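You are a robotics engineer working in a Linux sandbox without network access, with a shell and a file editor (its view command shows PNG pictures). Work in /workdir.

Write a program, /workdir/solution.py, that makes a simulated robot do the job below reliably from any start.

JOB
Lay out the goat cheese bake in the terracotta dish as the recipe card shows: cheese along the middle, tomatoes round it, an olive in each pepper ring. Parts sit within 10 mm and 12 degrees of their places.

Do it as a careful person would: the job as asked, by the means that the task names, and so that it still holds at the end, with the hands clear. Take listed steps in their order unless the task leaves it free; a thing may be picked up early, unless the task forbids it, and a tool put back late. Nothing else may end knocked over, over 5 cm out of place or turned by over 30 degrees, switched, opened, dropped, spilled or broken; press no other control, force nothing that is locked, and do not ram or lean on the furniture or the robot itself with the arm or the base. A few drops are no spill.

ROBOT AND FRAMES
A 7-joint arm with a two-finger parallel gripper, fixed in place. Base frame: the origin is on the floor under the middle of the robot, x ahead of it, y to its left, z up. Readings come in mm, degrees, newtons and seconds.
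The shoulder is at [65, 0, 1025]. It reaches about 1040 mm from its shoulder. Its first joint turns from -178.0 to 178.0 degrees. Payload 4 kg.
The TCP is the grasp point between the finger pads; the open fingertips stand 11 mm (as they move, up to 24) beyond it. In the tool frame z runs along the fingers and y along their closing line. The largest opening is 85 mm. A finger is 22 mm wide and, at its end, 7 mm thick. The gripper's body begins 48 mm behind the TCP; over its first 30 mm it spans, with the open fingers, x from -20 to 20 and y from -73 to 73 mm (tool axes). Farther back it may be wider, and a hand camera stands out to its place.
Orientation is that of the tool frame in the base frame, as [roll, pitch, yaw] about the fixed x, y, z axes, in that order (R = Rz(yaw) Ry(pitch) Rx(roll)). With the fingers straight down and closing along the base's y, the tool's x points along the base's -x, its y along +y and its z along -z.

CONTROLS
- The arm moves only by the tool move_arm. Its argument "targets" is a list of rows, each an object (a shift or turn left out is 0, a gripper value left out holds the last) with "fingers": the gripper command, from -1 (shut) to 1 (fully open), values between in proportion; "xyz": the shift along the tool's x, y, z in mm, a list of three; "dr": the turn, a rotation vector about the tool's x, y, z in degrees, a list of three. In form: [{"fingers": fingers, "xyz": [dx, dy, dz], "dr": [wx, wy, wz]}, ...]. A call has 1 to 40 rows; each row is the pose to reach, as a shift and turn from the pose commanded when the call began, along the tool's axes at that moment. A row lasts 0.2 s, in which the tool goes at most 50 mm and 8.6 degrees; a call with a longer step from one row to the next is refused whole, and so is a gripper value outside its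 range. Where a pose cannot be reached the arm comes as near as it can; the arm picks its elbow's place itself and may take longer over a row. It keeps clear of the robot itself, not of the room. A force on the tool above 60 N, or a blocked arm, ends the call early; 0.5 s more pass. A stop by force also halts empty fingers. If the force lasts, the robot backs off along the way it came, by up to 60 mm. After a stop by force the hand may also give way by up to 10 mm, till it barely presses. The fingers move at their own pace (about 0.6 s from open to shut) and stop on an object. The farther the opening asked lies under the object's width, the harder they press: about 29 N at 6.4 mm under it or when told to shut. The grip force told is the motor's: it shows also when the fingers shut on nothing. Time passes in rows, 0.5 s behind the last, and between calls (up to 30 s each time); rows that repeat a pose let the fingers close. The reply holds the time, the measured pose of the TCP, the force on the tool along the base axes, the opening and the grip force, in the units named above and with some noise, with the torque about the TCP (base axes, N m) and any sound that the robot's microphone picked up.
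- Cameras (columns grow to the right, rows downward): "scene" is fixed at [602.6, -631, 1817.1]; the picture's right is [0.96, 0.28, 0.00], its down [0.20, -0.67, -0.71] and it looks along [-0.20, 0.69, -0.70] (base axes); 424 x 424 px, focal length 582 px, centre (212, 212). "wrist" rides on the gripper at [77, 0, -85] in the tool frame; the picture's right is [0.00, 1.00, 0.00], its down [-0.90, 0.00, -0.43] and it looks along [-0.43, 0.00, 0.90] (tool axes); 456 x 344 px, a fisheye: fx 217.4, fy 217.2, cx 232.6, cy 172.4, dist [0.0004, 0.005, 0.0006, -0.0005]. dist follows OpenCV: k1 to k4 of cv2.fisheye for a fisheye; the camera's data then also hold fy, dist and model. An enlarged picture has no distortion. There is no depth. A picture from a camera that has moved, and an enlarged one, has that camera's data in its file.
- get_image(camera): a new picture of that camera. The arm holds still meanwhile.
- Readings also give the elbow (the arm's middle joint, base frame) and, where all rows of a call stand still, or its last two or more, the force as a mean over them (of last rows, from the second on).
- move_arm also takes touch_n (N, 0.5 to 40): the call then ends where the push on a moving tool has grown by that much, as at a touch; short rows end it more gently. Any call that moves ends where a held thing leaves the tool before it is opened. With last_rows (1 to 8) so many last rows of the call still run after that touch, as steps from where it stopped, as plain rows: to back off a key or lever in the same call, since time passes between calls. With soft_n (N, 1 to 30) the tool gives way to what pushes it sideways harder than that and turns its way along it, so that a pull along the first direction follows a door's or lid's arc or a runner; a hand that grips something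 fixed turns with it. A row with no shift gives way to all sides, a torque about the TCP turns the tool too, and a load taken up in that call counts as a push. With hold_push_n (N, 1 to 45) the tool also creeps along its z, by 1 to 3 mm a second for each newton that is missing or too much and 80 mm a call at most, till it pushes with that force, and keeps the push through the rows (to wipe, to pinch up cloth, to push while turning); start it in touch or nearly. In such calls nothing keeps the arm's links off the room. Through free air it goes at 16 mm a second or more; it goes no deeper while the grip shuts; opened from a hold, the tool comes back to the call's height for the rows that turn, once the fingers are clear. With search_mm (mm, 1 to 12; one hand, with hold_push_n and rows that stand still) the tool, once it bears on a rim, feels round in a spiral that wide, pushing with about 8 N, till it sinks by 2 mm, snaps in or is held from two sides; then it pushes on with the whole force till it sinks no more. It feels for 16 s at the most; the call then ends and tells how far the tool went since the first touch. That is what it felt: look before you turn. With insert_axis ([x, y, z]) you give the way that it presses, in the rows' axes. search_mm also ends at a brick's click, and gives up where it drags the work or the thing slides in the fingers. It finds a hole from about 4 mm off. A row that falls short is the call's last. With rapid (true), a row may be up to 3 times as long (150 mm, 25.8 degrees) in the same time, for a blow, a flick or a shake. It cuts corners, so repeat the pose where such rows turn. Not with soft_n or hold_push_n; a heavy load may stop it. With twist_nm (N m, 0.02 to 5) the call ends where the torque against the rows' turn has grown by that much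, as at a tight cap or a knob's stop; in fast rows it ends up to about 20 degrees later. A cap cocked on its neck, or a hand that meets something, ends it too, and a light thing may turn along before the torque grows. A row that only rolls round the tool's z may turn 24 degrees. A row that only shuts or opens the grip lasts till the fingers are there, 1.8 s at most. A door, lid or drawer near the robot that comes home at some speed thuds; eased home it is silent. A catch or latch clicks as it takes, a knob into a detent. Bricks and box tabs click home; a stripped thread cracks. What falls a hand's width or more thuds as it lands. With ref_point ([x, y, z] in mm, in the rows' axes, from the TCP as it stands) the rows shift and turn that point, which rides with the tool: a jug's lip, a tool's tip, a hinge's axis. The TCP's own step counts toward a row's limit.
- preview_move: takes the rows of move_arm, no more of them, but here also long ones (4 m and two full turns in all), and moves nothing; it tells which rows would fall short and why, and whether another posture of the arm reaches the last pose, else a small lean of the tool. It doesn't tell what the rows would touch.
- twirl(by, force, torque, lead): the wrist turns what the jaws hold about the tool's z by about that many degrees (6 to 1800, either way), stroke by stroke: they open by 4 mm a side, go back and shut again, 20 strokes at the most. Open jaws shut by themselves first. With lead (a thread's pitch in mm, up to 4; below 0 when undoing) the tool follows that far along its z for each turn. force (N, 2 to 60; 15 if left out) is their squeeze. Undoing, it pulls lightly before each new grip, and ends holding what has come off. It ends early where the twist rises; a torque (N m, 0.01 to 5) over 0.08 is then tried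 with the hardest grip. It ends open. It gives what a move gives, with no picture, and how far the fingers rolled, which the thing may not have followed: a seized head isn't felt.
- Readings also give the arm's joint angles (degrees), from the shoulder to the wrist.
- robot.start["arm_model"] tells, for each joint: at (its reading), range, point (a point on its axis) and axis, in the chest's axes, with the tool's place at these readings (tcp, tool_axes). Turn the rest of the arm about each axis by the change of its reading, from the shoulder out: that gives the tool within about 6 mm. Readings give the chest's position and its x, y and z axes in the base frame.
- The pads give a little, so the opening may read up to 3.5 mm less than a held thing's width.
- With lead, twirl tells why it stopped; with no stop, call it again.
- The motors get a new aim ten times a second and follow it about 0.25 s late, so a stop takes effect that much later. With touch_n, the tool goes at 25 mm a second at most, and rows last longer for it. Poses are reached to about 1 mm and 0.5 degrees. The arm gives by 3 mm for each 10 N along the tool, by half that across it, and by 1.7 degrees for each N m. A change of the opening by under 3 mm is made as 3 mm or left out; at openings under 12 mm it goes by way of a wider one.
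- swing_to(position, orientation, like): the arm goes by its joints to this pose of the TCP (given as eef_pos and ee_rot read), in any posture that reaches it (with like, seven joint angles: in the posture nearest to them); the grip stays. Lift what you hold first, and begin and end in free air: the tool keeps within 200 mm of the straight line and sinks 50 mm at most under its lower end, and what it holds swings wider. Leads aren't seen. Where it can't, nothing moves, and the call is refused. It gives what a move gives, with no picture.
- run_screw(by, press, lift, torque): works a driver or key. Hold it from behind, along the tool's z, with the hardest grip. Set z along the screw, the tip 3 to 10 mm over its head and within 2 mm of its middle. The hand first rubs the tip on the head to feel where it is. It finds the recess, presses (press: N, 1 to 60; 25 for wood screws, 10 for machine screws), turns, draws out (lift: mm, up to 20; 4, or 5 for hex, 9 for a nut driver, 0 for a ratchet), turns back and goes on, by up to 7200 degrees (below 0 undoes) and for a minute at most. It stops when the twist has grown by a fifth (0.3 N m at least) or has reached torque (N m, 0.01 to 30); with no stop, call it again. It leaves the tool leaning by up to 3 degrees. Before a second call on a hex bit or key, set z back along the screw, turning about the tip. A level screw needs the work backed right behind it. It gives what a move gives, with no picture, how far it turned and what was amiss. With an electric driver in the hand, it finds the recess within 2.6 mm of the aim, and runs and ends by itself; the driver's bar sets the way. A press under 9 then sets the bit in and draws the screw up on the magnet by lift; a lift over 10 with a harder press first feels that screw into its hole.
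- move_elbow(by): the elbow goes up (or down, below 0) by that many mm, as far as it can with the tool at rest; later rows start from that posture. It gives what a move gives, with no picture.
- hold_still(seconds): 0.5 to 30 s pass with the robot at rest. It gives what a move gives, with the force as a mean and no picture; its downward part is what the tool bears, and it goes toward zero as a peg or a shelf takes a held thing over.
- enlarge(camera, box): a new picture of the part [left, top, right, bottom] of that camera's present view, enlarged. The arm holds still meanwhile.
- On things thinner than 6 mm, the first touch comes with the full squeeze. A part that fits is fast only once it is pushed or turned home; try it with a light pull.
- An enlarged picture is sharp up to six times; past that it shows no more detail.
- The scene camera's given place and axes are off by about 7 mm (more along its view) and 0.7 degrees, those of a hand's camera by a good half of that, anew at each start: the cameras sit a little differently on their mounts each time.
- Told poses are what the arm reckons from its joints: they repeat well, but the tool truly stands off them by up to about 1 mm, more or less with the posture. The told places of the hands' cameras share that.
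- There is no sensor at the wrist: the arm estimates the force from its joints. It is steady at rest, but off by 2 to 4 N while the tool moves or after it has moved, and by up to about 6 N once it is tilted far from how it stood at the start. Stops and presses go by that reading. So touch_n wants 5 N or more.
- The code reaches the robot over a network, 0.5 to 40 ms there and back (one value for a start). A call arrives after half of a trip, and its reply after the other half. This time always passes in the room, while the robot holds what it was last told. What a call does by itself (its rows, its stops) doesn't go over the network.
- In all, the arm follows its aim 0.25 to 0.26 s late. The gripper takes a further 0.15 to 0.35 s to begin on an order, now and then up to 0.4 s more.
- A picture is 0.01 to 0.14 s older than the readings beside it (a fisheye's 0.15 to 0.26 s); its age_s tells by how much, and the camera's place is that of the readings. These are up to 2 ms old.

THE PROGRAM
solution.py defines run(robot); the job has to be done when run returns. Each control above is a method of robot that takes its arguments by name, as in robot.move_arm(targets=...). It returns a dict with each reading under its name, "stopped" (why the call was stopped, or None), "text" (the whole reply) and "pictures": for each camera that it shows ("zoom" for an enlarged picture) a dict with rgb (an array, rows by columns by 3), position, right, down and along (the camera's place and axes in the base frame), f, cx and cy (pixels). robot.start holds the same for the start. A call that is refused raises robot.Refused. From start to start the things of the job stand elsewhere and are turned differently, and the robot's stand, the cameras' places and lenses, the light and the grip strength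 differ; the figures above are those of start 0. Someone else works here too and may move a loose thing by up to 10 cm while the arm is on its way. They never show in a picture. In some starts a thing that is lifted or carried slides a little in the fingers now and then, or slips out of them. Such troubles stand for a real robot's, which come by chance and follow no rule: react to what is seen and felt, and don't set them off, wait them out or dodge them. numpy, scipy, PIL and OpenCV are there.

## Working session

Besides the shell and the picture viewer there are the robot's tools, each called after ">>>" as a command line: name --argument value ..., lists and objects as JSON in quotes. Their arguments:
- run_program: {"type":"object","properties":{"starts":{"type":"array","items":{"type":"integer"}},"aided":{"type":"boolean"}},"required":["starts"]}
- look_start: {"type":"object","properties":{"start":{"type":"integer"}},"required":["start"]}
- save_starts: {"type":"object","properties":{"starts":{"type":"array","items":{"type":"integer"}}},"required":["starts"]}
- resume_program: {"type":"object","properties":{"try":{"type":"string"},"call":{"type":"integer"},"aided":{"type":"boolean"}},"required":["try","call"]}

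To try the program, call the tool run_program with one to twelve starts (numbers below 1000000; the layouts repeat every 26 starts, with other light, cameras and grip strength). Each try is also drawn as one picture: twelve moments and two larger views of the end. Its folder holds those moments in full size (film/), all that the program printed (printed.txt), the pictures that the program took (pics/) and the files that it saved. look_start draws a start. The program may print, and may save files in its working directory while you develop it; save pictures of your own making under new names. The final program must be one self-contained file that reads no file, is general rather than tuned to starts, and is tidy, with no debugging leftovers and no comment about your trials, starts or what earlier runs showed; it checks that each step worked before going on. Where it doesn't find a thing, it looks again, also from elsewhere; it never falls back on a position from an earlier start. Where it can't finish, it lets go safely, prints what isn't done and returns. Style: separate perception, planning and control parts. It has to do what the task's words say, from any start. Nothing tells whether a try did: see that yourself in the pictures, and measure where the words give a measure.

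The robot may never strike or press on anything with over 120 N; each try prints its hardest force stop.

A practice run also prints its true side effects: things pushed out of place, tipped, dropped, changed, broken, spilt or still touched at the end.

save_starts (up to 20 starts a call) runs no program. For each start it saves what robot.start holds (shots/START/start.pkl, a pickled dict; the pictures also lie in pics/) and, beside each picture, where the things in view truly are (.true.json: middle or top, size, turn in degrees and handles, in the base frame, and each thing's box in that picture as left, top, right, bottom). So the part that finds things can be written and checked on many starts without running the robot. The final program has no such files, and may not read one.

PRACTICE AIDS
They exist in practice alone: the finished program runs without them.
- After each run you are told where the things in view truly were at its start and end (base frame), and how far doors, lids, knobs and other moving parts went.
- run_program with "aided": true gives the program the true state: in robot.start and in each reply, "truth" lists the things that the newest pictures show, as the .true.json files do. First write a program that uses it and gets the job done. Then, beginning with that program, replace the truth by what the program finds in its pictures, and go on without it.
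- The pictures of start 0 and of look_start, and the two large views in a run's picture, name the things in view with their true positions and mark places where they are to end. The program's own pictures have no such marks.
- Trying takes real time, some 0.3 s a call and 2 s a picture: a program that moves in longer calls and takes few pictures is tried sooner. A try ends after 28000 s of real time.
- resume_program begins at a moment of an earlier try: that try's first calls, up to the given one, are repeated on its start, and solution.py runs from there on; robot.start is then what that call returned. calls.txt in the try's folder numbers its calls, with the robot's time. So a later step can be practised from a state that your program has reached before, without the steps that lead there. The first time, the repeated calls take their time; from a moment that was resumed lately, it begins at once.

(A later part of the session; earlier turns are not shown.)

>>> run_program --starts '[0]' --aided true

```text
start 0: the program crashed; ended at 9 s after 4 calls; force stops 0; side effects: none; picture: runs/010_start0/film.png
truly, at the start (base frame, mm): terracotta dish middle [320.0, 467.0, 762.0], turned -2.0 degrees; plum tomato middle [-31.0, 642.0, 760.0], turned 48.0 degrees; plum tomato middle [33.0, 578.0, 760.0], turned 54.0 degrees; plum tomato middle [30.0, 702.0, 760.0], turned 51.0 degrees; plum tomato middle [93.0, 638.0, 760.0], turned 38.0 degrees; plum tomato middle [90.0, 762.0, 760.0], turned 40.0 degrees; plum tomato middle [153.0, 698.0, 760.0], turned 54.0 degrees; goat cheese round middle [662.0, 278.0, 750.0], turned 77.0 degrees; pepper ring middle [656.0, 55.0, 745.0], turned 20.0 degrees; black olive middle [571.0, 33.0, 748.0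], turned -62.0 degrees; goat cheese round middle [233.0, 198.0, 750.0], turned 47.0 degrees; pepper ring middle [300.0, 151.0, 745.0], turned -64.0 degrees; black olive middle [403.0, 34.0, 748.0], turned 169.0 degrees; goat cheese round middle [450.0, 93.0, 762.0], turned -122.0 degrees; pepper ring middle [400.0, 161.0, 757.0], turned -20.0 degrees; black olive middle [539.0, 345.0, 749.0], turned -11.0 degrees
truly, at the end (base frame, mm): terracotta dish middle [320.0, 467.0, 762.0], turned -2.0 degrees; plum tomato middle [-31.0, 642.0, 760.0], turned 48.0 degrees; plum tomato middle [33.0, 578.0, 760.0], turned 54.0 degrees; plum tomato middle [30.0, 702.0, 760.0], turned 51.0 degrees; plum tomato middle [93.0, 638.0, 760.0], turned 38.0 degrees; plum tomato middle [90.0, 762.0, 760.0], turned 40.0 degrees; plum tomato middle [153.0, 698.0, 760.0], turned 54.0 degrees; goat cheese round middle [662.0, 278.0, 750.0], turned 77.0 degrees; pepper ring middle [656.0, 55.0, 745.0], turned 20.0 degrees; black olive middle [571.0, 33.0, 748.0], turned -62.0 degrees; goat cheese round middle [233.0, 198.0, 750.0], turned 47.0 degrees; pepper ring middle [300.0, 151.0, 745.0], turned -64.0 degrees; black olive middle [403.0, 34.0, 748.0], turned 169.0 degrees; goat cheese round middle [450.0, 93.0, 762.0], turned -122.0 degrees; pepper ring middle [400.0, 161.0, 757.0], turned -20.0 degrees; black olive middle [539.0, 345.0, 749.0], turned -11.0 degrees
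Traceback (most recent call last):
  File "solution.py", line 1388, in run
    try: _run(_Robot(robot))
         ~~~~^^^^^^^^^^^^^^^
  File "solution.py", line 1321, in run
    cook.work()
    ~~~~~~~~~^^
  File "solution.py", line 1297, in work
    self.prepare()
    ~~~~~~~~~~~~^^
  File "solution.py", line 1110, in prepare
    self.search_dish()
    ~~~~~~~~~~~~~~~~^^
  File "solution.py", line 1117, in search_dish
    view = self.overview(spot)
  File "solution.py", line 1092, in overview
    return self.camera.look()
           ~~~~~~~~~~~~~~~~^^
  File "solution.py", line 1043, in look
    return self.view(self.arm.robot.get_image(camera="wrist"), "wrist")
                     ~~~~~~~~~~~~~~~~~~~~~~~~^^^^^^^^^^^^^^^^
  File "solution.py", line 1349, in call
    _LOG.append(dict(n=s.n,tag=who[-1],who=who,cam=list(r['pictures'].values())[-1] if name=='get_image' else r['pictures']['zoom'],truth=r.get('truth'),p=r['eef_pos'],rot=r['ee_rot'],op=r['opening'],box=kw.get('box'),mount=_STATE['cook'].camera.mount.origin.tolist()+turn_vector(_STATE['cook'].camera.mount.axes).tolist()))
                                                                                                                                                           ~^^^^^^^^^^^
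KeyError: 'eef_pos'
```

```bash
cd /workdir; ls; ls src dev runs; wc -l src/*.py; cat dev/shim.py dev/build.py
```

```text
dev
pics
runs
shots
solution.py
src
start0
view
dev:
S.py
_card.py
build.py
cal.pkl
cal0.py
cal1.py
card.py
card2.py
card3.py
card4.py
card5.py
collect_base.py
collect_run.py
data.py
lib.py
mont.py
rimp.py
rimv.py
shape.py
shim.py
show.py
sol.py
stats.py
t_cal.py
t_dbg.py
t_find.py
t_fit.py
t_map.py
t_oli.py
t_over.py
t_plan.py
t_rect.py
tile.py
tomfit.py

runs:
002_start1
004_start3
005_start3
006_start3
007_start1
007_start12
008_start12
008_start18
008_start19
008_start9
009_start10
009_start14
009_start17
009_start20
009_start22
009_start25
009_start4
009_start5
010_start0

src:
a_head.py
b_perception.py
c_fitting.py
d_planning.py
e_control.py
f_job.py
  156 src/a_head.py
  245 src/b_perception.py
  268 src/c_fitting.py
  249 src/d_planning.py
  136 src/e_control.py
  271 src/f_job.py
 1325 total
# ---- development logging (not part of the final program) ----
import pickle as _pickle, time as _time, traceback as _tb
_LOG=[];_TXT=open('trace.txt','w');_STATE={}
_KIND={'goat cheese round':CHEESE,'plum tomato':TOMATO,'pepper ring':RING,'black olive':OLIVE}
def _say(*a): print('%6.1f'%_STATE.get('clock',0),*a,file=_TXT,flush=True)
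def _vs(part):
    T=[t for t in _STATE.get('truth') or [] if _KIND.get(t['name'])==part.kind]
    s='%s %s yaw %.0f tilt %.0f sc %.2f'%(part.kind[:6],part.centre.round(1),part.frame.yaw,part.frame.tilt,part.score)
    if T:
        t=min(T,key=lambda t:np.linalg.norm(part.centre-t['centre']))
        s+=' | err %s dyaw %.0f truetilt %.0f'%((part.centre-t['centre']).round(1),0 if part.kind in ROUND else wrap(part.frame.yaw-t['yaw'],360 if part.kind==TOMATO else 180),t['tilt'])
    return s
class _Robot:
    def __init__(s,r): s._r=r;s.start=r.start;s.Refused=r.Refused;s.n=0
    def __getattr__(s,name):
        f=getattr(s._r,name)
        def call(**kw):
            s.n+=1;r=f(**kw);_STATE['clock']=r.get('clock',0)
            if r.get('truth'): _STATE['truth']=r['truth']
            if name in('get_image','enlarge'):
                who=[fr.name for fr in _tb.extract_stack() if fr.name in vars(Cook)]
                _LOG.append(dict(n=s.n,tag=who[-1],who=who,cam=list(r['pictures'].values())[-1] if name=='get_image' else r['pictures']['zoom'],truth=r.get('truth'),p=r['eef_pos'],rot=r['ee_rot'],op=r['opening'],box=kw.get('box'),mount=_STATE['cook'].camera.mount.origin.tolist()+turn_vector(_STATE['cook'].camera.mount.axes).tolist()))
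                _say('  #%d pic'%s.n,len(_LOG)-1,who[-1])
            else:
                snd=[l for l in r['text'].split('\n') if 'sound' in l.lower() or 'thud' in l.lower()]
                _say('  #%d'%s.n,name,len(kw.get('targets',[])),'T' if 'touch_n' in kw else '',r['eef_pos'],'F',r['contact_force'],'op %.1f/%.1f'%(r['opening'],_STATE['cook'].arm.aimed_opening),'g',r['gripper_force'],'j7',r['joint angles'][6],r['stopped'] or '',*snd)
            return r
        return call
def _wrap(name,show):
    f=globals()[name]
    def g(*a,**k):
        r=f(*a,**k);_say(name,show(r,*a));return r
    globals()[name]=g
def _idx(views): return [next((i for i in range(len(_LOG)-1,-1,-1) if _LOG[i]['cam'] is v.picture),None) for v in views]
_FITS=[]
def _fit(name):
    def show(r,views,guess):
        _FITS.append((name,_idx(views),guess.kind,guess.frame.origin,guess.frame.axes,r.frame.origin,r.frame.axes,r.score));return _vs(r)
    _wrap(name,show)
_fit('measure_part');_fit('recheck_part')
def _dish(d):
    T=[t for t in _STATE.get('truth') or [] if 'dish' in t['name']]
    return '%s %.1f'%(d.origin[:2].round(1),d.yaw)+(' | err %s %.1f'%((d.origin-T[0]['centre'])[:2].round(1),wrap(d.yaw-T[0]['yaw'],180)) if T else '')
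_wrap('measure_dish',lambda r,*a:_dish(r[0])+' sup %.2f'%r[1])
_wrap('measure_mount',lambda r,*a:'%s %s '%(r[0].origin.round(1),turn_vector(r[0].axes).round(2))+_dish(r[1])+' sup %.2f'%r[2])
_wrap('find_parts',lambda r,v,k,*a:k+' '+' '.join('(%d,%d)%.2f'%(*p.centre[:2],p.score) for p in r))
_wrap('plan_transfer',lambda r,*a:'w %.1f open %.1f cost %.1f pick tilt %.0f tw %.0f put tilt %.0f tw %.0f room %.1f %.1f'%(r.grip.width,r.opening,r.grip.cost,r.pick.tilt,twist(r.pick),r.put.tilt,twist(r.put),a[-1].room(r.pick.outer(hand_points(r.opening))),a[-1].room(r.put.outer(hand_points(r.grip.width+RELEASE_GAP)))))
_init=Cook.__init__
def _i(s,r): _STATE['cook']=s;_init(s,r)
Cook.__init__=_i
_fill=Cook.fill
def _f(s,place):
    _say('==== FILL',place)
    try: _fill(s,place)
    except Trouble as t: _say('TROUBLE',t);raise
    _say('RESULT',place,np.round(place.error(s.placed[place].frame),1) if place in s.placed else None)
Cook.fill=_f
_run=run
def run(robot):
    np.set_printoptions(suppress=True);t0=_time.process_time()
    try: _run(_Robot(robot))
    finally:
        _say('cpu',_time.process_time()-t0);c=_STATE['cook']
        _pickle.dump(_LOG,open('log.pkl','wb'));_pickle.dump(dict(fits=_FITS,card=c.card and (c.card.origin,c.card.axes),wood=c.wood),open('fits.pkl','wb'))
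import glob,sys
def source(): return ''.join(open(f).read() for f in sorted(glob.glob('/workdir/src/*.py'))).rstrip('\n')+'\n'
if __name__=='__main__':
    s=source()
    for f in sys.argv[1:]: s+='\n\n'+open(f).read()
    open('/workdir/solution.py','w').write(s)
```

```bash
cd /workdir; cat src/a_head.py src/b_perception.py
```

```text
"""Lay out the goat cheese bake in the terracotta dish, as the recipe card shows.

Units are mm, degrees and newtons; positions are in the base frame unless noted.
The file has five parts: facts and geometry, perception, planning, control, the job.
"""
from dataclasses import dataclass, replace
from functools import cache
from itertools import product

import cv2
import numpy as np
from scipy import ndimage
from scipy.interpolate import CubicSpline
from scipy.spatial.transform import Rotation

# ======================================================================================
# Facts and geometry
# ======================================================================================

CHEESE, TOMATO, RING, OLIVE = "cheese round", "tomato", "pepper ring", "olive"
SIZE = {CHEESE: (48.0, 48.0, 20.0), TOMATO: (63.0, 38.5, 33.0),
        RING: (41.0, 41.0, 10.0), OLIVE: (23.0, 17.6, 17.2)}
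ROUND = (CHEESE, RING)

TABLE_Z = 740.0
TRAY_Z = TABLE_Z + 4
BOARD_Z = TABLE_Z + 12
SAUCE_Z = TABLE_Z + 11.3
CHEESE_TOP_Z = SAUCE_Z + SIZE[CHEESE][2]
RIM_Z = TABLE_Z + 43
DISH_RADII = np.array([169.8, 110.7])
BOARD_SIZE = np.array([270.0, 240.0])
CARD_WIDTH, CARD_LENGTH, CARD_SLOPE = 432.0, 305.0, np.radians(60)

SHOULDER = np.array([65.0, 0.0, 1025.0])
UP = np.array([0.0, 0.0, 1.0])


def wrap(angle, period=360.0):
    return (angle + period / 2) % period - period / 2


def heading(angle):
    return np.array([np.cos(np.radians(angle)), np.sin(np.radians(angle)), 0.0])


def bearing(vector):
    return np.degrees(np.arctan2(vector[1], vector[0]))


def unit(vectors):
    return vectors / (np.linalg.norm(vectors, axis=-1, keepdims=True) + 1e-12)


def turn(rotation_vector):
    return Rotation.from_rotvec(rotation_vector, degrees=True).as_matrix()


def turn_vector(matrix):
    return Rotation.from_matrix(matrix).as_rotvec(degrees=True)


def tilt_to(direction):
    """The shortest turn that takes the vertical to this direction, as a rotation vector."""
    axis = np.cross(UP, direction)
    return unit(axis) * np.degrees(np.arctan2(np.linalg.norm(axis), direction[2]))


def spacing(a, b):
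    """Distance between two points as seen from above."""
    return float(np.hypot(a[0] - b[0], a[1] - b[1]))


def grid(*axes):
    return np.stack(np.meshgrid(*axes, indexing="ij"), -1).reshape(-1, len(axes))


@dataclass(frozen=True, eq=False)
class Frame:
    """A position with three axes (the columns of `axes`)."""
    origin: np.ndarray
    axes: np.ndarray

    @staticmethod
    def level(x, y, z, yaw):
        return Frame(np.array([x, y, z], float), turn(UP * yaw))

    @property
    def yaw(self):
        return bearing(self.axes[:, 0])

    @property
    def tilt(self):
        return np.degrees(np.arccos(min(1.0, abs(self.axes[2, 2]))))

    def outer(self, points):
        return np.asarray(points, float) @ self.axes.T + self.origin

    def inner(self, points):
        return (np.asarray(points, float) - self.origin) @ self.axes

    def shifted(self, shift):
        return Frame(self.origin + shift, self.axes)

    def inverse(self):
        return Frame(-self.origin @ self.axes, self.axes.T)

    def __matmul__(self, other):
        return Frame(self.outer(other.origin), self.axes @ other.axes)


@dataclass(frozen=True, eq=False)
class Part:
    """A piece of food. Its frame lies in its middle, x towards a tomato's wide end."""
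    kind: str
    frame: Frame
    score: float = 0.0

    @property
    def centre(self):
        return self.frame.origin

    @property
    def foot(self):
        """The height of its lowest point."""
        half, rise = np.array(SIZE[self.kind]) / 2, self.frame.axes[2]
        if self.kind in ROUND:
            return self.centre[2] - half[0] * np.hypot(*rise[:2]) - half[2] * abs(rise[2])
        return self.centre[2] - np.linalg.norm(half * rise)


def fingertip(opening):
    """How far the fingertips stand beyond the TCP."""
    return np.sqrt(57.1 ** 2 - (opening / 2 - 4.9) ** 2) - 32.5


def finger_thickness(behind_tip):
    return np.interp(behind_tip, [17, 20, 35, 50], [7, 13, 20, 32])


def card_distance(card, points):
    """Distance to the recipe card and its stand. The card's frame lies in the middle of
    its foot, x pointing to its back."""
    back, across, up = np.moveaxis(card.inner(points), -1, 0)
    return np.maximum.reduce([np.abs(across) - CARD_WIDTH / 2,
                              up * np.cos(CARD_SLOPE) - back * np.sin(CARD_SLOPE),
                              up - CARD_LENGTH * np.sin(CARD_SLOPE)])


def rim_distance(dish, points):
    """Distance from the dish's outline as seen from above, below 0 inside."""
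    scaled = dish.inner(points)[..., :2] / DISH_RADII + 1e-9
    size = np.linalg.norm(scaled, axis=-1)
    return (size - 1) * size / np.linalg.norm(scaled / DISH_RADII, axis=-1)


# ======================================================================================
# Perception: pictures
# ======================================================================================

@dataclass(frozen=True, eq=False)
class View:
    """A picture with the camera's frame and, for the wrist camera, the hand in front of it.

    Its tones are logarithmic, so that shade and exposure hardly change the first two:
    redness (R over G), yellowness (G over B) and lightness (G).
    """
    picture: dict
    tones: np.ndarray
    eye: Frame
    tool: Frame = None
    opening: float = 0.0

    @staticmethod
    def of(picture, tool=None, opening=0.0):
        red, green, blue = cv2.split(np.log(picture["rgb"].astype(np.float32) + 8))
        axes = np.column_stack([picture["right"], picture["down"], picture["along"]])
        return View(picture, cv2.merge([red - green, green - blue, green]),
                    Frame(np.array(picture["position"], float), axes), tool, opening)

    def remounted(self, mount):
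        return replace(self, eye=self.eye @ mount)

    def project(self, points):
        lens, local = self.picture, self.eye.inner(points)
        aside = np.linalg.norm(local[..., :2], axis=-1, keepdims=True) + 1e-9
        angle = np.arctan2(aside, local[..., 2:])
        if lens.get("model") == "fisheye":
            radius = angle * np.polyval([*lens["dist"][::-1], 1], angle ** 2)
        else:
            radius = np.tan(np.minimum(angle, 1.5))
        focal = [lens["f"], lens.get("fy", lens["f"])]
        return local[..., :2] / aside * radius * focal + [lens["cx"], lens["cy"]]

    def pixels_per_mm(self, point):
        return self.picture["f"] / np.linalg.norm(point - self.eye.origin)

    def shows(self, points):
        """Whether these points are in the picture and not behind the hand."""
        pixels = self.project(points)
        shown = np.all((pixels > 3) & (pixels < np.array(self.tones.shape[1::-1]) - 4), -1)
        if self.tool is None:
            return shown
        shown &= unit(self.eye.inner(points))[..., 2] > 0.55
        eye = self.tool.inner(self.eye.origin)
        ray = self.tool.inner(points) - eye
        for face in (12, 0, -12):
            share = (face - eye[0]) / np.minimum(ray[..., 0], -1e-6)
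            aside = np.abs(eye[1] + share * ray[..., 1]) - self.opening / 2
            behind = fingertip(self.opening) - eye[2] - share * ray[..., 2]
            on_finger = (behind > -3) & (aside > -2) & (aside < finger_thickness(behind + 6) + 6)
            shown &= ~((share < 1) & (on_finger | (behind > 48)))
        return shown


def sample(image, pixels):
    """The image's values at these pixels, given as an array of any shape by 2."""
    flat = pixels.reshape(-1, 2).astype(np.float32)
    rows = np.resize(flat, (len(flat) // 1024 + 1, 1024, 2))
    values = cv2.remap(image, rows, None, cv2.INTER_LINEAR, borderMode=cv2.BORDER_REPLICATE)
    values = values.reshape(-1, *image.shape[2:])[:len(flat)]
    return values.reshape(pixels.shape[:-1] + image.shape[2:])


def ramp(values, low, high):
    return np.clip((values - low) / (high - low), 0, 1).astype(np.float32)


def slopes(image, blur):
    """The image's gradient as complex numbers."""
    smooth = cv2.GaussianBlur(image, (0, 0), blur)
    return (cv2.Sobel(smooth, -1, 1, 0) + 1j * cv2.Sobel(smooth, -1, 0, 1)) / 8


# ======================================================================================
# Perception: finding things roughly
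# ======================================================================================

LEAST_LIKENESS = {CHEESE: 0.42, TOMATO: 0.3, RING: 0.25, OLIVE: 0.4}


def find_card(view):
    """The frame of the recipe card, a white sloping rectangle, or None."""
    white = view.picture["rgb"].min(2).astype(np.float32)
    white = np.minimum(white / np.percentile(white, 97), 1)

    def border(poses, inset):
        across = np.linspace(-1, 1, 9) * (CARD_WIDTH / 2 - 20)
        along = np.linspace(20, CARD_LENGTH - 20, 7)
        u, v = np.r_[grid(across, [inset, CARD_LENGTH - inset]),
                     grid(np.array([-1, 1]) * (CARD_WIDTH / 2 - inset), along)].T
        flat = poses[:, :1] + 1j * poses[:, 1:2] + np.exp(1j * np.radians(poses[:, 2:])) * (
            v * np.cos(CARD_SLOPE) + 1j * u)
        height = np.broadcast_to(TABLE_Z + 3 + v * np.sin(CARD_SLOPE), flat.shape)
        return np.stack([flat.real, flat.imag, height], -1)

    def best(poses, image, inset):
        inside, outside = (border(poses, side * inset) for side in (1, -1))
        step = sample(image, view.project(inside)) - sample(image, view.project(outside))
        scores = (np.clip(step, -0.35, 0.35) * (view.shows(inside) & view.shows(outside))).mean(1)
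        return poses[scores.argmax()], scores.max()

    poses = np.array([[*(SHOULDER + radius * heading(side))[:2], side + skew]
                      for radius in range(450, 1000, 20)
                      for side in np.arange(-105, 105, np.degrees(20 / radius))
                      for skew in range(-35, 36, 5)])
    blank = cv2.GaussianBlur(cv2.morphologyEx(white, cv2.MORPH_CLOSE, np.ones((7, 7))), (0, 0), 2)
    pose, score = best(poses, blank, 18)
    for inset, step in ((10, 4), (5, 1.5)):
        nearby = grid(*[np.arange(-6, 7)] * 3) * [step, step, step / 4]
        pose, score = best(pose + nearby, white, inset)
    return Frame.level(pose[0], pose[1], TABLE_Z + 3, pose[2]) if score > 0.1 else None


def wood_tone(view, card):
    """The table's colour, taken in front of the card. Other colours are judged against it."""
    points = card.outer(grid(np.arange(-120, -10, 5), np.arange(-450, 450, 5), [0]))
    tones = sample(view.tones, view.project(points[view.shows(points)]))
    return (np.median(tones, 0) * [1, 1, 0]).astype(np.float32)


@dataclass(frozen=True, eq=False)
class TopView:
    """A square of the table, redrawn from one picture as if seen from straight above."""
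    CELL = 2.0
    points: np.ndarray
    tones: np.ndarray
    shown: np.ndarray

    @staticmethod
    def of(view, centre, reach, height, card, wood):
        steps = np.arange(-reach, reach + 1, TopView.CELL)
        x, y = np.meshgrid(centre[0] + steps, centre[1] + steps)
        points = np.stack([x, y, np.full_like(x, height)], -1)
        shown = view.shows(points)
        for share in (0, 0.15, 0.3, 0.45):
            shown &= card_distance(card, points + share * (view.eye.origin - points)) > 8
        blur = max(0.3, 0.5 * TopView.CELL * view.pixels_per_mm(centre))
        tones = sample(cv2.GaussianBlur(view.tones, (0, 0), blur), view.project(points))
        return TopView(points, tones - wood, shown)

    @staticmethod
    def band(inner, outer):
        reach = int(outer / TopView.CELL)
        y, x = np.mgrid[-reach:reach + 1, -reach:reach + 1] * TopView.CELL
        return (np.hypot(x, y) >= inner) & (np.hypot(x, y) <= outer), x + 1j * y

    def mean(self, image, inner, outer):
        """The image's mean between two distances from each cell."""
        band, _ = self.band(inner, outer)
        return cv2.filter2D(image.astype(np.float32), -1, band / band.sum())

    def morph(self, image, operation, radius):
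        return cv2.morphologyEx(image.astype(np.float32), operation,
                                self.band(0, radius)[0].astype(np.uint8))

    def roundness(self, radius):
        """How well the edges round each cell follow a circle of this radius."""
        square = (slopes(self.tones, 0.7) ** 2).sum(-1)
        edges = square / (np.abs(square) + 0.012 ** 2) * self.shown
        band, offset = self.band(radius - 2.5, radius + 2.5)
        circle = band * np.exp(2j * np.angle(offset)) / band.sum()
        return cv2.filter2D(edges.real, -1, circle.real) + cv2.filter2D(edges.imag, -1, circle.imag)

    def likeness(self, kind):
        """How much each cell looks like the middle of such a part, up to about 1."""
        red, yellow, light = cv2.split(self.tones)
        green = ramp(yellow - red, 0.08, 0.22) * ramp(light, 3.0, 3.5) * self.shown
        no_ring = ramp(-self.mean(green, 10, 22), -0.25, -0.1)
        if kind == CHEESE:
            white = ramp(-red - yellow, 0.06, 0.18) * ramp(light, 4.2, 4.5)
            return self.roundness(24) * ramp(self.mean(white, 0, 19), 0.1, 0.5) * no_ring
        if kind == RING:
            return 1.5 * (self.mean(green, 13, 22) - self.mean(green, 27, 33)
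                          - 0.5 * self.mean(green, 0, 6))
        if kind == TOMATO:
            ripe = self.morph(red - 0.3 * light, cv2.MORPH_TOPHAT, 34)
            ripe = ramp(ripe, 0.2, 0.6) * ramp(red - yellow, 0.2, 0.4)
            return self.mean(ripe, 0, 17) - self.mean(ripe, 36, 42)
        dark = ramp(self.morph(light + 0.5 * yellow, cv2.MORPH_BLACKHAT, 16), 0.2, 0.7)
        streak = cv2.dilate(self.mean(dark, 0, 4), self.band(17, 20)[0].astype(np.uint8))
        return ((self.mean(dark, 0, 7) - 0.5 * self.mean(dark, 14, 19) - 0.5 * streak) * no_ring
                * ramp(-self.mean(red + yellow, 0, 6), -0.35, -0.1)
                * ramp(self.mean(light, 16, 26), 4.0, 4.5))

    def patches(self, mask, radius):
        """The outlines of the mask's patches, without anything thinner than two radii."""
        solid = self.morph(ndimage.binary_fill_holes(mask), cv2.MORPH_OPEN, radius)
        contours, _ = cv2.findContours(solid.astype(np.uint8), cv2.RETR_EXTERNAL, cv2.CHAIN_APPROX_NONE)
        return [self.points[cells[:, 0, 1], cells[:, 0, 0], :2].astype(np.float32)
                for cells in contours if len(cells) > 20]


def blend(views, measure, centre, reach, height, card, wood):
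    """The mean over the views of a measure of their top views; steep views count most."""
    total = weights = 0
    for view in views:
        top = TopView.of(view, centre, reach, height, card, wood)
        weight = ramp(top.mean(top.shown, 0, 16), 0.7, 1) * unit(view.eye.origin - top.points)[..., 2] ** 6
        total, weights = total + weight * measure(top), weights + weight
    return top, total / (weights + 0.04)


def find_parts(views, kind, centre, reach, card, wood):
    """Likely places of such parts round a centre, the likeliest first."""
    middle = TABLE_Z + 6 + SIZE[kind][2] / 2
    top, scores = blend(views, lambda top: top.morph(top.likeness(kind), cv2.MORPH_DILATE, 3),
                        centre, reach, middle + (8 if kind == CHEESE else 0), card, wood)
    scores = cv2.GaussianBlur(scores, (0, 0), 1.5)
    peaks = (scores == ndimage.maximum_filter(scores, 17)) & (scores > LEAST_LIKENESS[kind])
    parts = [Part(kind, Frame.level(*point[:2], middle, 0), score)
             for point, score in zip(top.points[peaks], scores[peaks])]
    return sorted(parts, key=lambda part: -part.score)


def find_dish(view, centre, card, wood):
    """The frame of the dish, a large red oval, or None. The frame lies on the table."""
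    top = TopView.of(view, centre, 450, RIM_Z, card, wood)
    for patch in top.patches(top.shown & (top.tones @ [1, -0.5, 0] > 0.16), 40):
        (x, y), (width, length), angle = cv2.fitEllipse(cv2.convexHull(patch))
        if np.abs(np.array([length, width]) / 2 - DISH_RADII).max() < 30:
            return Frame.level(x, y, TABLE_Z, angle + 90)
    return None


def find_board(views, centre, card, wood):
    """The frame of the cutting board, a rectangle paler than the table, or None."""
    top, pale = blend(views, lambda top: ramp(top.tones @ [-1, -1, 0], 0, 0.45),
                      centre, 700, BOARD_Z, card, wood)
    pale, points = pale[::2, ::2].astype(np.float32), top.points[::2, ::2]
    cells = grid(*[np.arange(-52, 53)] * 2, [0])[:, [1, 0, 2]] * 2 * TopView.CELL
    best, board = 0.25, None
    for yaw in range(0, 180, 3):
        outside = (np.abs(cells @ turn(UP * yaw))[:, :2] - BOARD_SIZE / 2).max(1).reshape(105, 105)
        border = -np.sign(outside) * (np.abs(outside) < 14)
        scores = cv2.filter2D(pale, -1, 2 * border / np.abs(border).sum())
        if scores.max() > best:
            best, board = scores.max(), Frame.level(*points.reshape(-1, 3)[scores.argmax()], yaw)
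    return board
```

```bash
cd /workdir; cat src/c_fitting.py
```

```text
# ======================================================================================
# Perception: fitting outlines
# ======================================================================================

DISH, BOARD = "dish", "board"
ANGLES = np.linspace(0, 2 * np.pi, 48, endpoint=False)
SPOKES = np.column_stack([np.cos(ANGLES), np.sin(ANGLES), 0 * ANGLES])
BUMPS = 7
LEVEL = 9.0

# What is greater inside a thing than outside, as weights of the tones; None for any change.
INSIDE = {CHEESE: None, RING: None, TOMATO: (1, 0, -0.5), OLIVE: (-0.5, -0.5, -1),
          DISH: (1, 0, 0), BOARD: (-1, -1, 0.5)}
FAINT_EDGE = {CHEESE: 0.008, RING: 0.04, TOMATO: 0.04, OLIVE: 0.05, DISH: 0.02, BOARD: 0.03}
ANY_CHANGE = np.array([1.5, 1.5, 1.0], np.float32)


def skin(kind, left, right):
    """Points on the skin of an oblong part. `left` and `right` give how far it reaches to
    either side, at even steps round its outline from the front end to the back."""
    length, width, height = SIZE[kind]
    steps, round_about = grid(np.linspace(0, np.pi, 61), ANGLES).T
    left, right = (CubicSpline(np.linspace(0, np.pi, len(side) + 2), [0, *side, 0])(steps)
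                   for side in (left, right))
    girth = (left + right) / 2
    return np.column_stack([length / 2 * np.cos(steps),
                            (left - right) / 2 + girth * np.cos(round_about),
                            girth * height / width * np.sin(round_about)])


SKINS = {TOMATO: skin(TOMATO, [6.4, 16.6, 18.3, 19, 17.5, 13.9, 8.4], [8.1, 14.9, 18.5, 19, 16.2, 13.2, 8.4]),
         OLIVE: skin(OLIVE, [4.5, 7.7, 8.8, 7.7, 4.5], [4.5, 7.7, 8.8, 7.7, 4.5])}

# The edges of the round parts: radius, height, +1 for an outer edge or -1 for a hole, and
# between which slopes of the view onto the wall there (above 0 from outside) they show.
CIRCLES = {CHEESE: [(23.6, 8.5, 1, -9, 0), (22.4, 10, 1, 0, 9), (23.6, -8.5, 1, 0.1, 9)],
           RING: [(19.4, 5.0, 1, -9, 9), (15.1, 5.0, -1, -9, 9)]}


def outline(kind, eye):
    """The edges of a part that show from `eye`: points and their anticlockwise tangents,
    all in the part's own frame."""
    if kind in SKINS:
        toward = unit(eye)
        side = unit(np.cross(toward, [0.6, 0.8, 0.01]))
        outward = SPOKES[:, :2] @ np.array([side, np.cross(toward, side)])
        seen = SKINS[kind] / (np.linalg.norm(eye) - SKINS[kind] @ toward)[:, None]
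        return SKINS[kind][(seen @ outward.T).argmax(0)], np.cross(toward, outward)
    points, tangents = [], []
    for radius, height, sense, low, high in CIRCLES[kind]:
        slope = (SPOKES @ eye - radius) / abs(eye[2])
        spokes = SPOKES[(slope > low) & (slope <= high)]
        points.append(radius * spokes + height * UP)
        tangents.append(sense * np.cross(UP, spokes))
    return np.concatenate(points), np.concatenate(tangents)


def bumped(points, bumps):
    """The points of a round part, moved in or out by its small unevenness."""
    angle = np.arctan2(points[:, 1], points[:, 0])
    waves = [np.ones_like(angle)] + [wave(k * angle) for k in (2, 3, 4) for wave in (np.cos, np.sin)]
    return points + unit(points * [1, 1, 0]) * (bumps @ waves)[:, None]


def outward_in(view, points, tangents):
    """The pixels of edge points, and the direction out of the thing at each."""
    pixels = view.project(points)
    along = unit(view.project(points + tangents) - pixels)
    return pixels, along[:, ::-1] * [-1, 1]


@dataclass(frozen=True, eq=False)
class Edges:
    """Where a view shows an edge near each of some expected points, and how clearly."""
    view: View
    pixels: np.ndarray
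    outward: np.ndarray
    weights: np.ndarray
    shown: np.ndarray
    scale: float

    @staticmethod
    def near(view, kind, points, tangents, reach):
        pixels, outward = outward_in(view, points, tangents)
        scale = view.pixels_per_mm(points.mean(0))
        steps = int(2 * reach * scale) + 7
        offsets = np.arange(-steps, steps + 1) / 2
        line = pixels[:, None] + outward[:, None] * offsets[:, None]
        along = outward[:, None, ::-1] * [1, -1]
        profile = np.mean([sample(view.tones, line + shift * along) for shift in range(-3, 4)], 0)
        drop = -2 * ndimage.gaussian_filter1d(profile, 2, axis=1, order=1)
        strength = (np.linalg.norm(drop * ANY_CHANGE, axis=-1) if INSIDE[kind] is None
                    else np.maximum(drop @ INSIDE[kind], 0))
        clarity = strength ** 2 / (strength ** 2 + FAINT_EDGE[kind] ** 2)
        peak = strength == ndimage.maximum_filter1d(strength, 7, axis=1)
        within = np.abs(offsets) <= reach * scale + 0.5
        merit = peak * within * clarity * strength ** 0.3 * np.exp(-(offsets / (reach * scale + 1)) ** 2)
        if kind == DISH:  # the gloss on the rim makes a second edge, a little farther in
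            merit *= np.exp(offsets / scale / 3.5)
        rows, best = np.arange(len(points)), merit.argmax(1).clip(1, 2 * steps - 1)
        before, at, after = (strength[rows, best + k] for k in (-1, 0, 1))
        nudge = np.clip((after - before) / (2 * at - before - after + 1e-9) / 4, -0.25, 0.25)
        shown = view.shows(points)
        return Edges(view, pixels + outward * (offsets[best] + nudge)[:, None], outward,
                     clarity[rows, best] * (merit.max(1) > 0) * shown, shown, scale)

    def misses(self, points, view=None):
        """How far these points lie outside the edges that were found, in mm."""
        pixels = (view or self.view).project(points)
        return ((pixels - self.pixels) * self.outward).sum(1) / self.scale


def settle(kind, views, shape, values, doubt, reaches, tolerance, aim=lambda view, values: view):
    """Change the values till the outline that they describe lies on the views' edges.

    shape(view, values) gives the outline as the view sees it now, as a function that
    returns its points and tangents for any values. `doubt` is how far each value may
    well be off. Returns the values and the share of the outline that lies on edges.
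    """
    first = values = np.array(values, float)
    for reach in reaches:
        drawn = [shape(view, values) for view in views]
        found = [Edges.near(aim(view, values), kind, *draw(values), reach)
                 for view, draw in zip(views, drawn)]
        weights = np.concatenate([edges.weights for edges in found])

        def misses(trial):
            return np.concatenate([edges.misses(draw(trial)[0], aim(view, trial))
                                   for view, draw, edges in zip(views, drawn, found)])

        for _ in range(3):
            now = misses(values)
            change = np.column_stack([misses(values + step) - now for step in np.diag(doubt) / 100]) * 100
            trust = weights / (1 + (now / max(tolerance, reach / 3)) ** 2) ** 2 / tolerance ** 2
            values = values - doubt * np.linalg.solve(
                change.T * trust @ change + np.eye(len(values)),
                change.T * trust @ now + (values - first) / doubt)
    shown = sum(edges.shown.sum() for edges in found)
    support = weights @ np.exp(-(misses(values) / (2 * tolerance)) ** 2)
    return values, support / max(shown, len(weights) / 2)


def edge_field(view, kind):
    """For each pixel the direction out of the thing, if an edge of it runs near by."""
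    faint = FAINT_EDGE[kind]
    if INSIDE[kind] is None:
        square = (slopes(view.tones * ANY_CHANGE, 1.5) ** 2).sum(-1)
        edges = square / (np.abs(square) + faint ** 2)
    else:
        drop = -slopes(view.tones @ np.float32(INSIDE[kind]), 1.0)
        edges = drop * np.abs(drop) / (np.abs(drop) ** 2 + faint ** 2)
    return cv2.merge([edges.real.astype(np.float32), edges.imag.astype(np.float32)])


def likely_frames(views, kind, centre, turns, shifts, count):
    """The best few of all these turns and shifts of a part, judged by the views' edges."""
    scores = np.zeros((len(turns), len(shifts)))
    for view in views:
        edges = cv2.GaussianBlur(edge_field(view, kind), (0, 0), view.pixels_per_mm(centre))
        moves = view.project(centre + shifts) - view.project(centre)
        for row, axes in zip(scores, turns):
            frame = Frame(centre, axes)
            points, tangents = outline(kind, frame.inner(view.eye.origin))
            pixels, outward = outward_in(view, frame.outer(points), tangents @ axes.T)
            wanted = (outward @ [1, 1j]) ** (2 if INSIDE[kind] is None else 1)
            wanted = np.column_stack([wanted.real, wanted.imag]) / len(points)
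            row += sample(edges, pixels + moves[:, None]).reshape(len(shifts), -1) @ wanted.ravel()
    return [Frame(centre + shifts[scores[k].argmax()], turns[k])
            for k in np.argsort(-scores.max(1))[:count]]


def refine_part(views, kind, frame, shift_doubt, turn_doubt):
    """Fit a part that is nearly in this frame. The doubts go along the frame's axes."""
    def posed(values):
        return frame @ Frame(values[:3], turn(values[3:6]))

    def shape(view, values):
        points, tangents = outline(kind, posed(values).inner(view.eye.origin))

        def draw(trial):
            pose = posed(trial)
            body = bumped(points, trial[6:]) if kind in ROUND else points * (1 + trial[6] / SIZE[kind][1])
            return pose.outer(body), tangents @ pose.axes.T
        return draw

    doubt = np.r_[shift_doubt, turn_doubt, [0.2] + [0.7] * (BUMPS - 1) if kind in ROUND else 0.2]
    values, support = settle(kind, views, shape, 0 * doubt, doubt, (2.5, 2.5, 2, 1.5, 1), 0.4)
    return Part(kind, posed(values), support)


def recheck_part(views, part):
    """Fit a part again that should still be as it was."""
    return refine_part(views, part.kind, part.frame, [3, 3, 0.7],
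                       [1, 1, 0.01] if part.kind in ROUND else [0.5, 0.5, 5])


def level_turns(kind):
    if kind in ROUND:
        return [np.eye(3)]
    return [turn(UP * yaw) for yaw in range(0, 360 if kind == TOMATO else 180, 15)]


def measure_part(views, guess):
    """Fit a part near a guess to close views from different sides. It may lean."""
    kind, turns = guess.kind, level_turns(guess.kind)
    if kind in ROUND:
        turns += [turn(tilt * heading(side)) for tilt, step in ((12, 45), (22, 30), (33, 24))
                  for side in range(0, 360, step)]
    shifts = grid(np.arange(-14, 15, 2), np.arange(-14, 15, 2), np.arange(-9, 16, 3))
    turn_doubt = [10, 10, 0.01] if kind in ROUND else [0.5, 0.5, 10]
    frames = (likely_frames(views, kind, guess.centre, turns, shifts, 4)
              + likely_frames(views, kind, guess.centre, turns[:1], shifts, int(kind in ROUND)))
    fits = [refine_part(views, kind, frame, [5, 5, 5], turn_doubt) for frame in frames]
    return max(fits, key=lambda part: part.score + 0.03 * (part.frame.tilt < LEVEL))


def rested(part, levels):
    """The part laid flat on the nearest of these levels, if it is close to lying so."""
    if part.frame.tilt > LEVEL:
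        return part
    height = min(np.array(levels) + SIZE[part.kind][2] / 2, key=lambda z: abs(z - part.centre[2]))
    if abs(height - part.centre[2]) > 5:
        height = max(part.centre[2], TABLE_Z + SIZE[part.kind][2] / 2)
    return replace(part, frame=Frame.level(*part.centre[:2], height, part.frame.yaw))


def rim_shape(values):
    """The dish's outline for the values x, y and yaw."""
    dish = Frame.level(values[0], values[1], RIM_Z + 0.5, values[2])
    spokes = np.r_[SPOKES, SPOKES @ turn(UP * 180 / len(SPOKES))]
    radii = np.r_[DISH_RADII, 0]
    return dish.outer(spokes * radii), unit(np.cross(UP, spokes) * radii) @ dish.axes.T


def measure_dish(views, dish):
    """Fit the dish's rim. Returns its frame and how well the views bear it out."""
    values, support = settle(DISH, views, lambda *_: rim_shape, [*dish.origin[:2], dish.yaw],
                             np.array([10, 10, 5.0]), (8, 4, 2), 0.5)
    return Frame.level(values[0], values[1], TABLE_Z, values[2]), support


def measure_mount(views, dish):
    """How the wrist camera sits off its told place, from views of the dish's rim."""
    def mount(values):
        return Frame(values[3:6], turn(values[6:]))

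    values, support = settle(DISH, views, lambda *_: rim_shape, [*dish.origin[:2], dish.yaw] + [0] * 6,
                             np.array([20, 20, 5, 4, 4, 4, 0.5, 0.5, 0.5]), (12, 8, 5, 3, 2), 0.5,
                             lambda view, values: view.remounted(mount(values)))
    return mount(values), Frame.level(values[0], values[1], TABLE_Z, values[2]), support


def measure_board(views, board):
    """Fit the edges of the cutting board."""
    steps = np.linspace(-0.45, 0.45, 16)
    side = np.column_stack([0 * steps + 0.5, steps, 0 * steps])
    points = np.concatenate([side @ turn(UP * 90 * k).T for k in range(4)])
    tangents = np.repeat([heading(90 * k + 90) for k in range(4)], len(steps), 0)

    def draw(values):
        frame = Frame.level(values[0], values[1], BOARD_Z, values[2])
        return frame.outer(points * [*BOARD_SIZE, 0]), tangents @ frame.axes.T

    values, _ = settle(BOARD, views, lambda *_: draw, [*board.origin[:2], board.yaw],
                       np.array([10, 10, 3.0]), (10, 6, 3), 1.0)
    return Frame.level(values[0], values[1], BOARD_Z, values[2])
```

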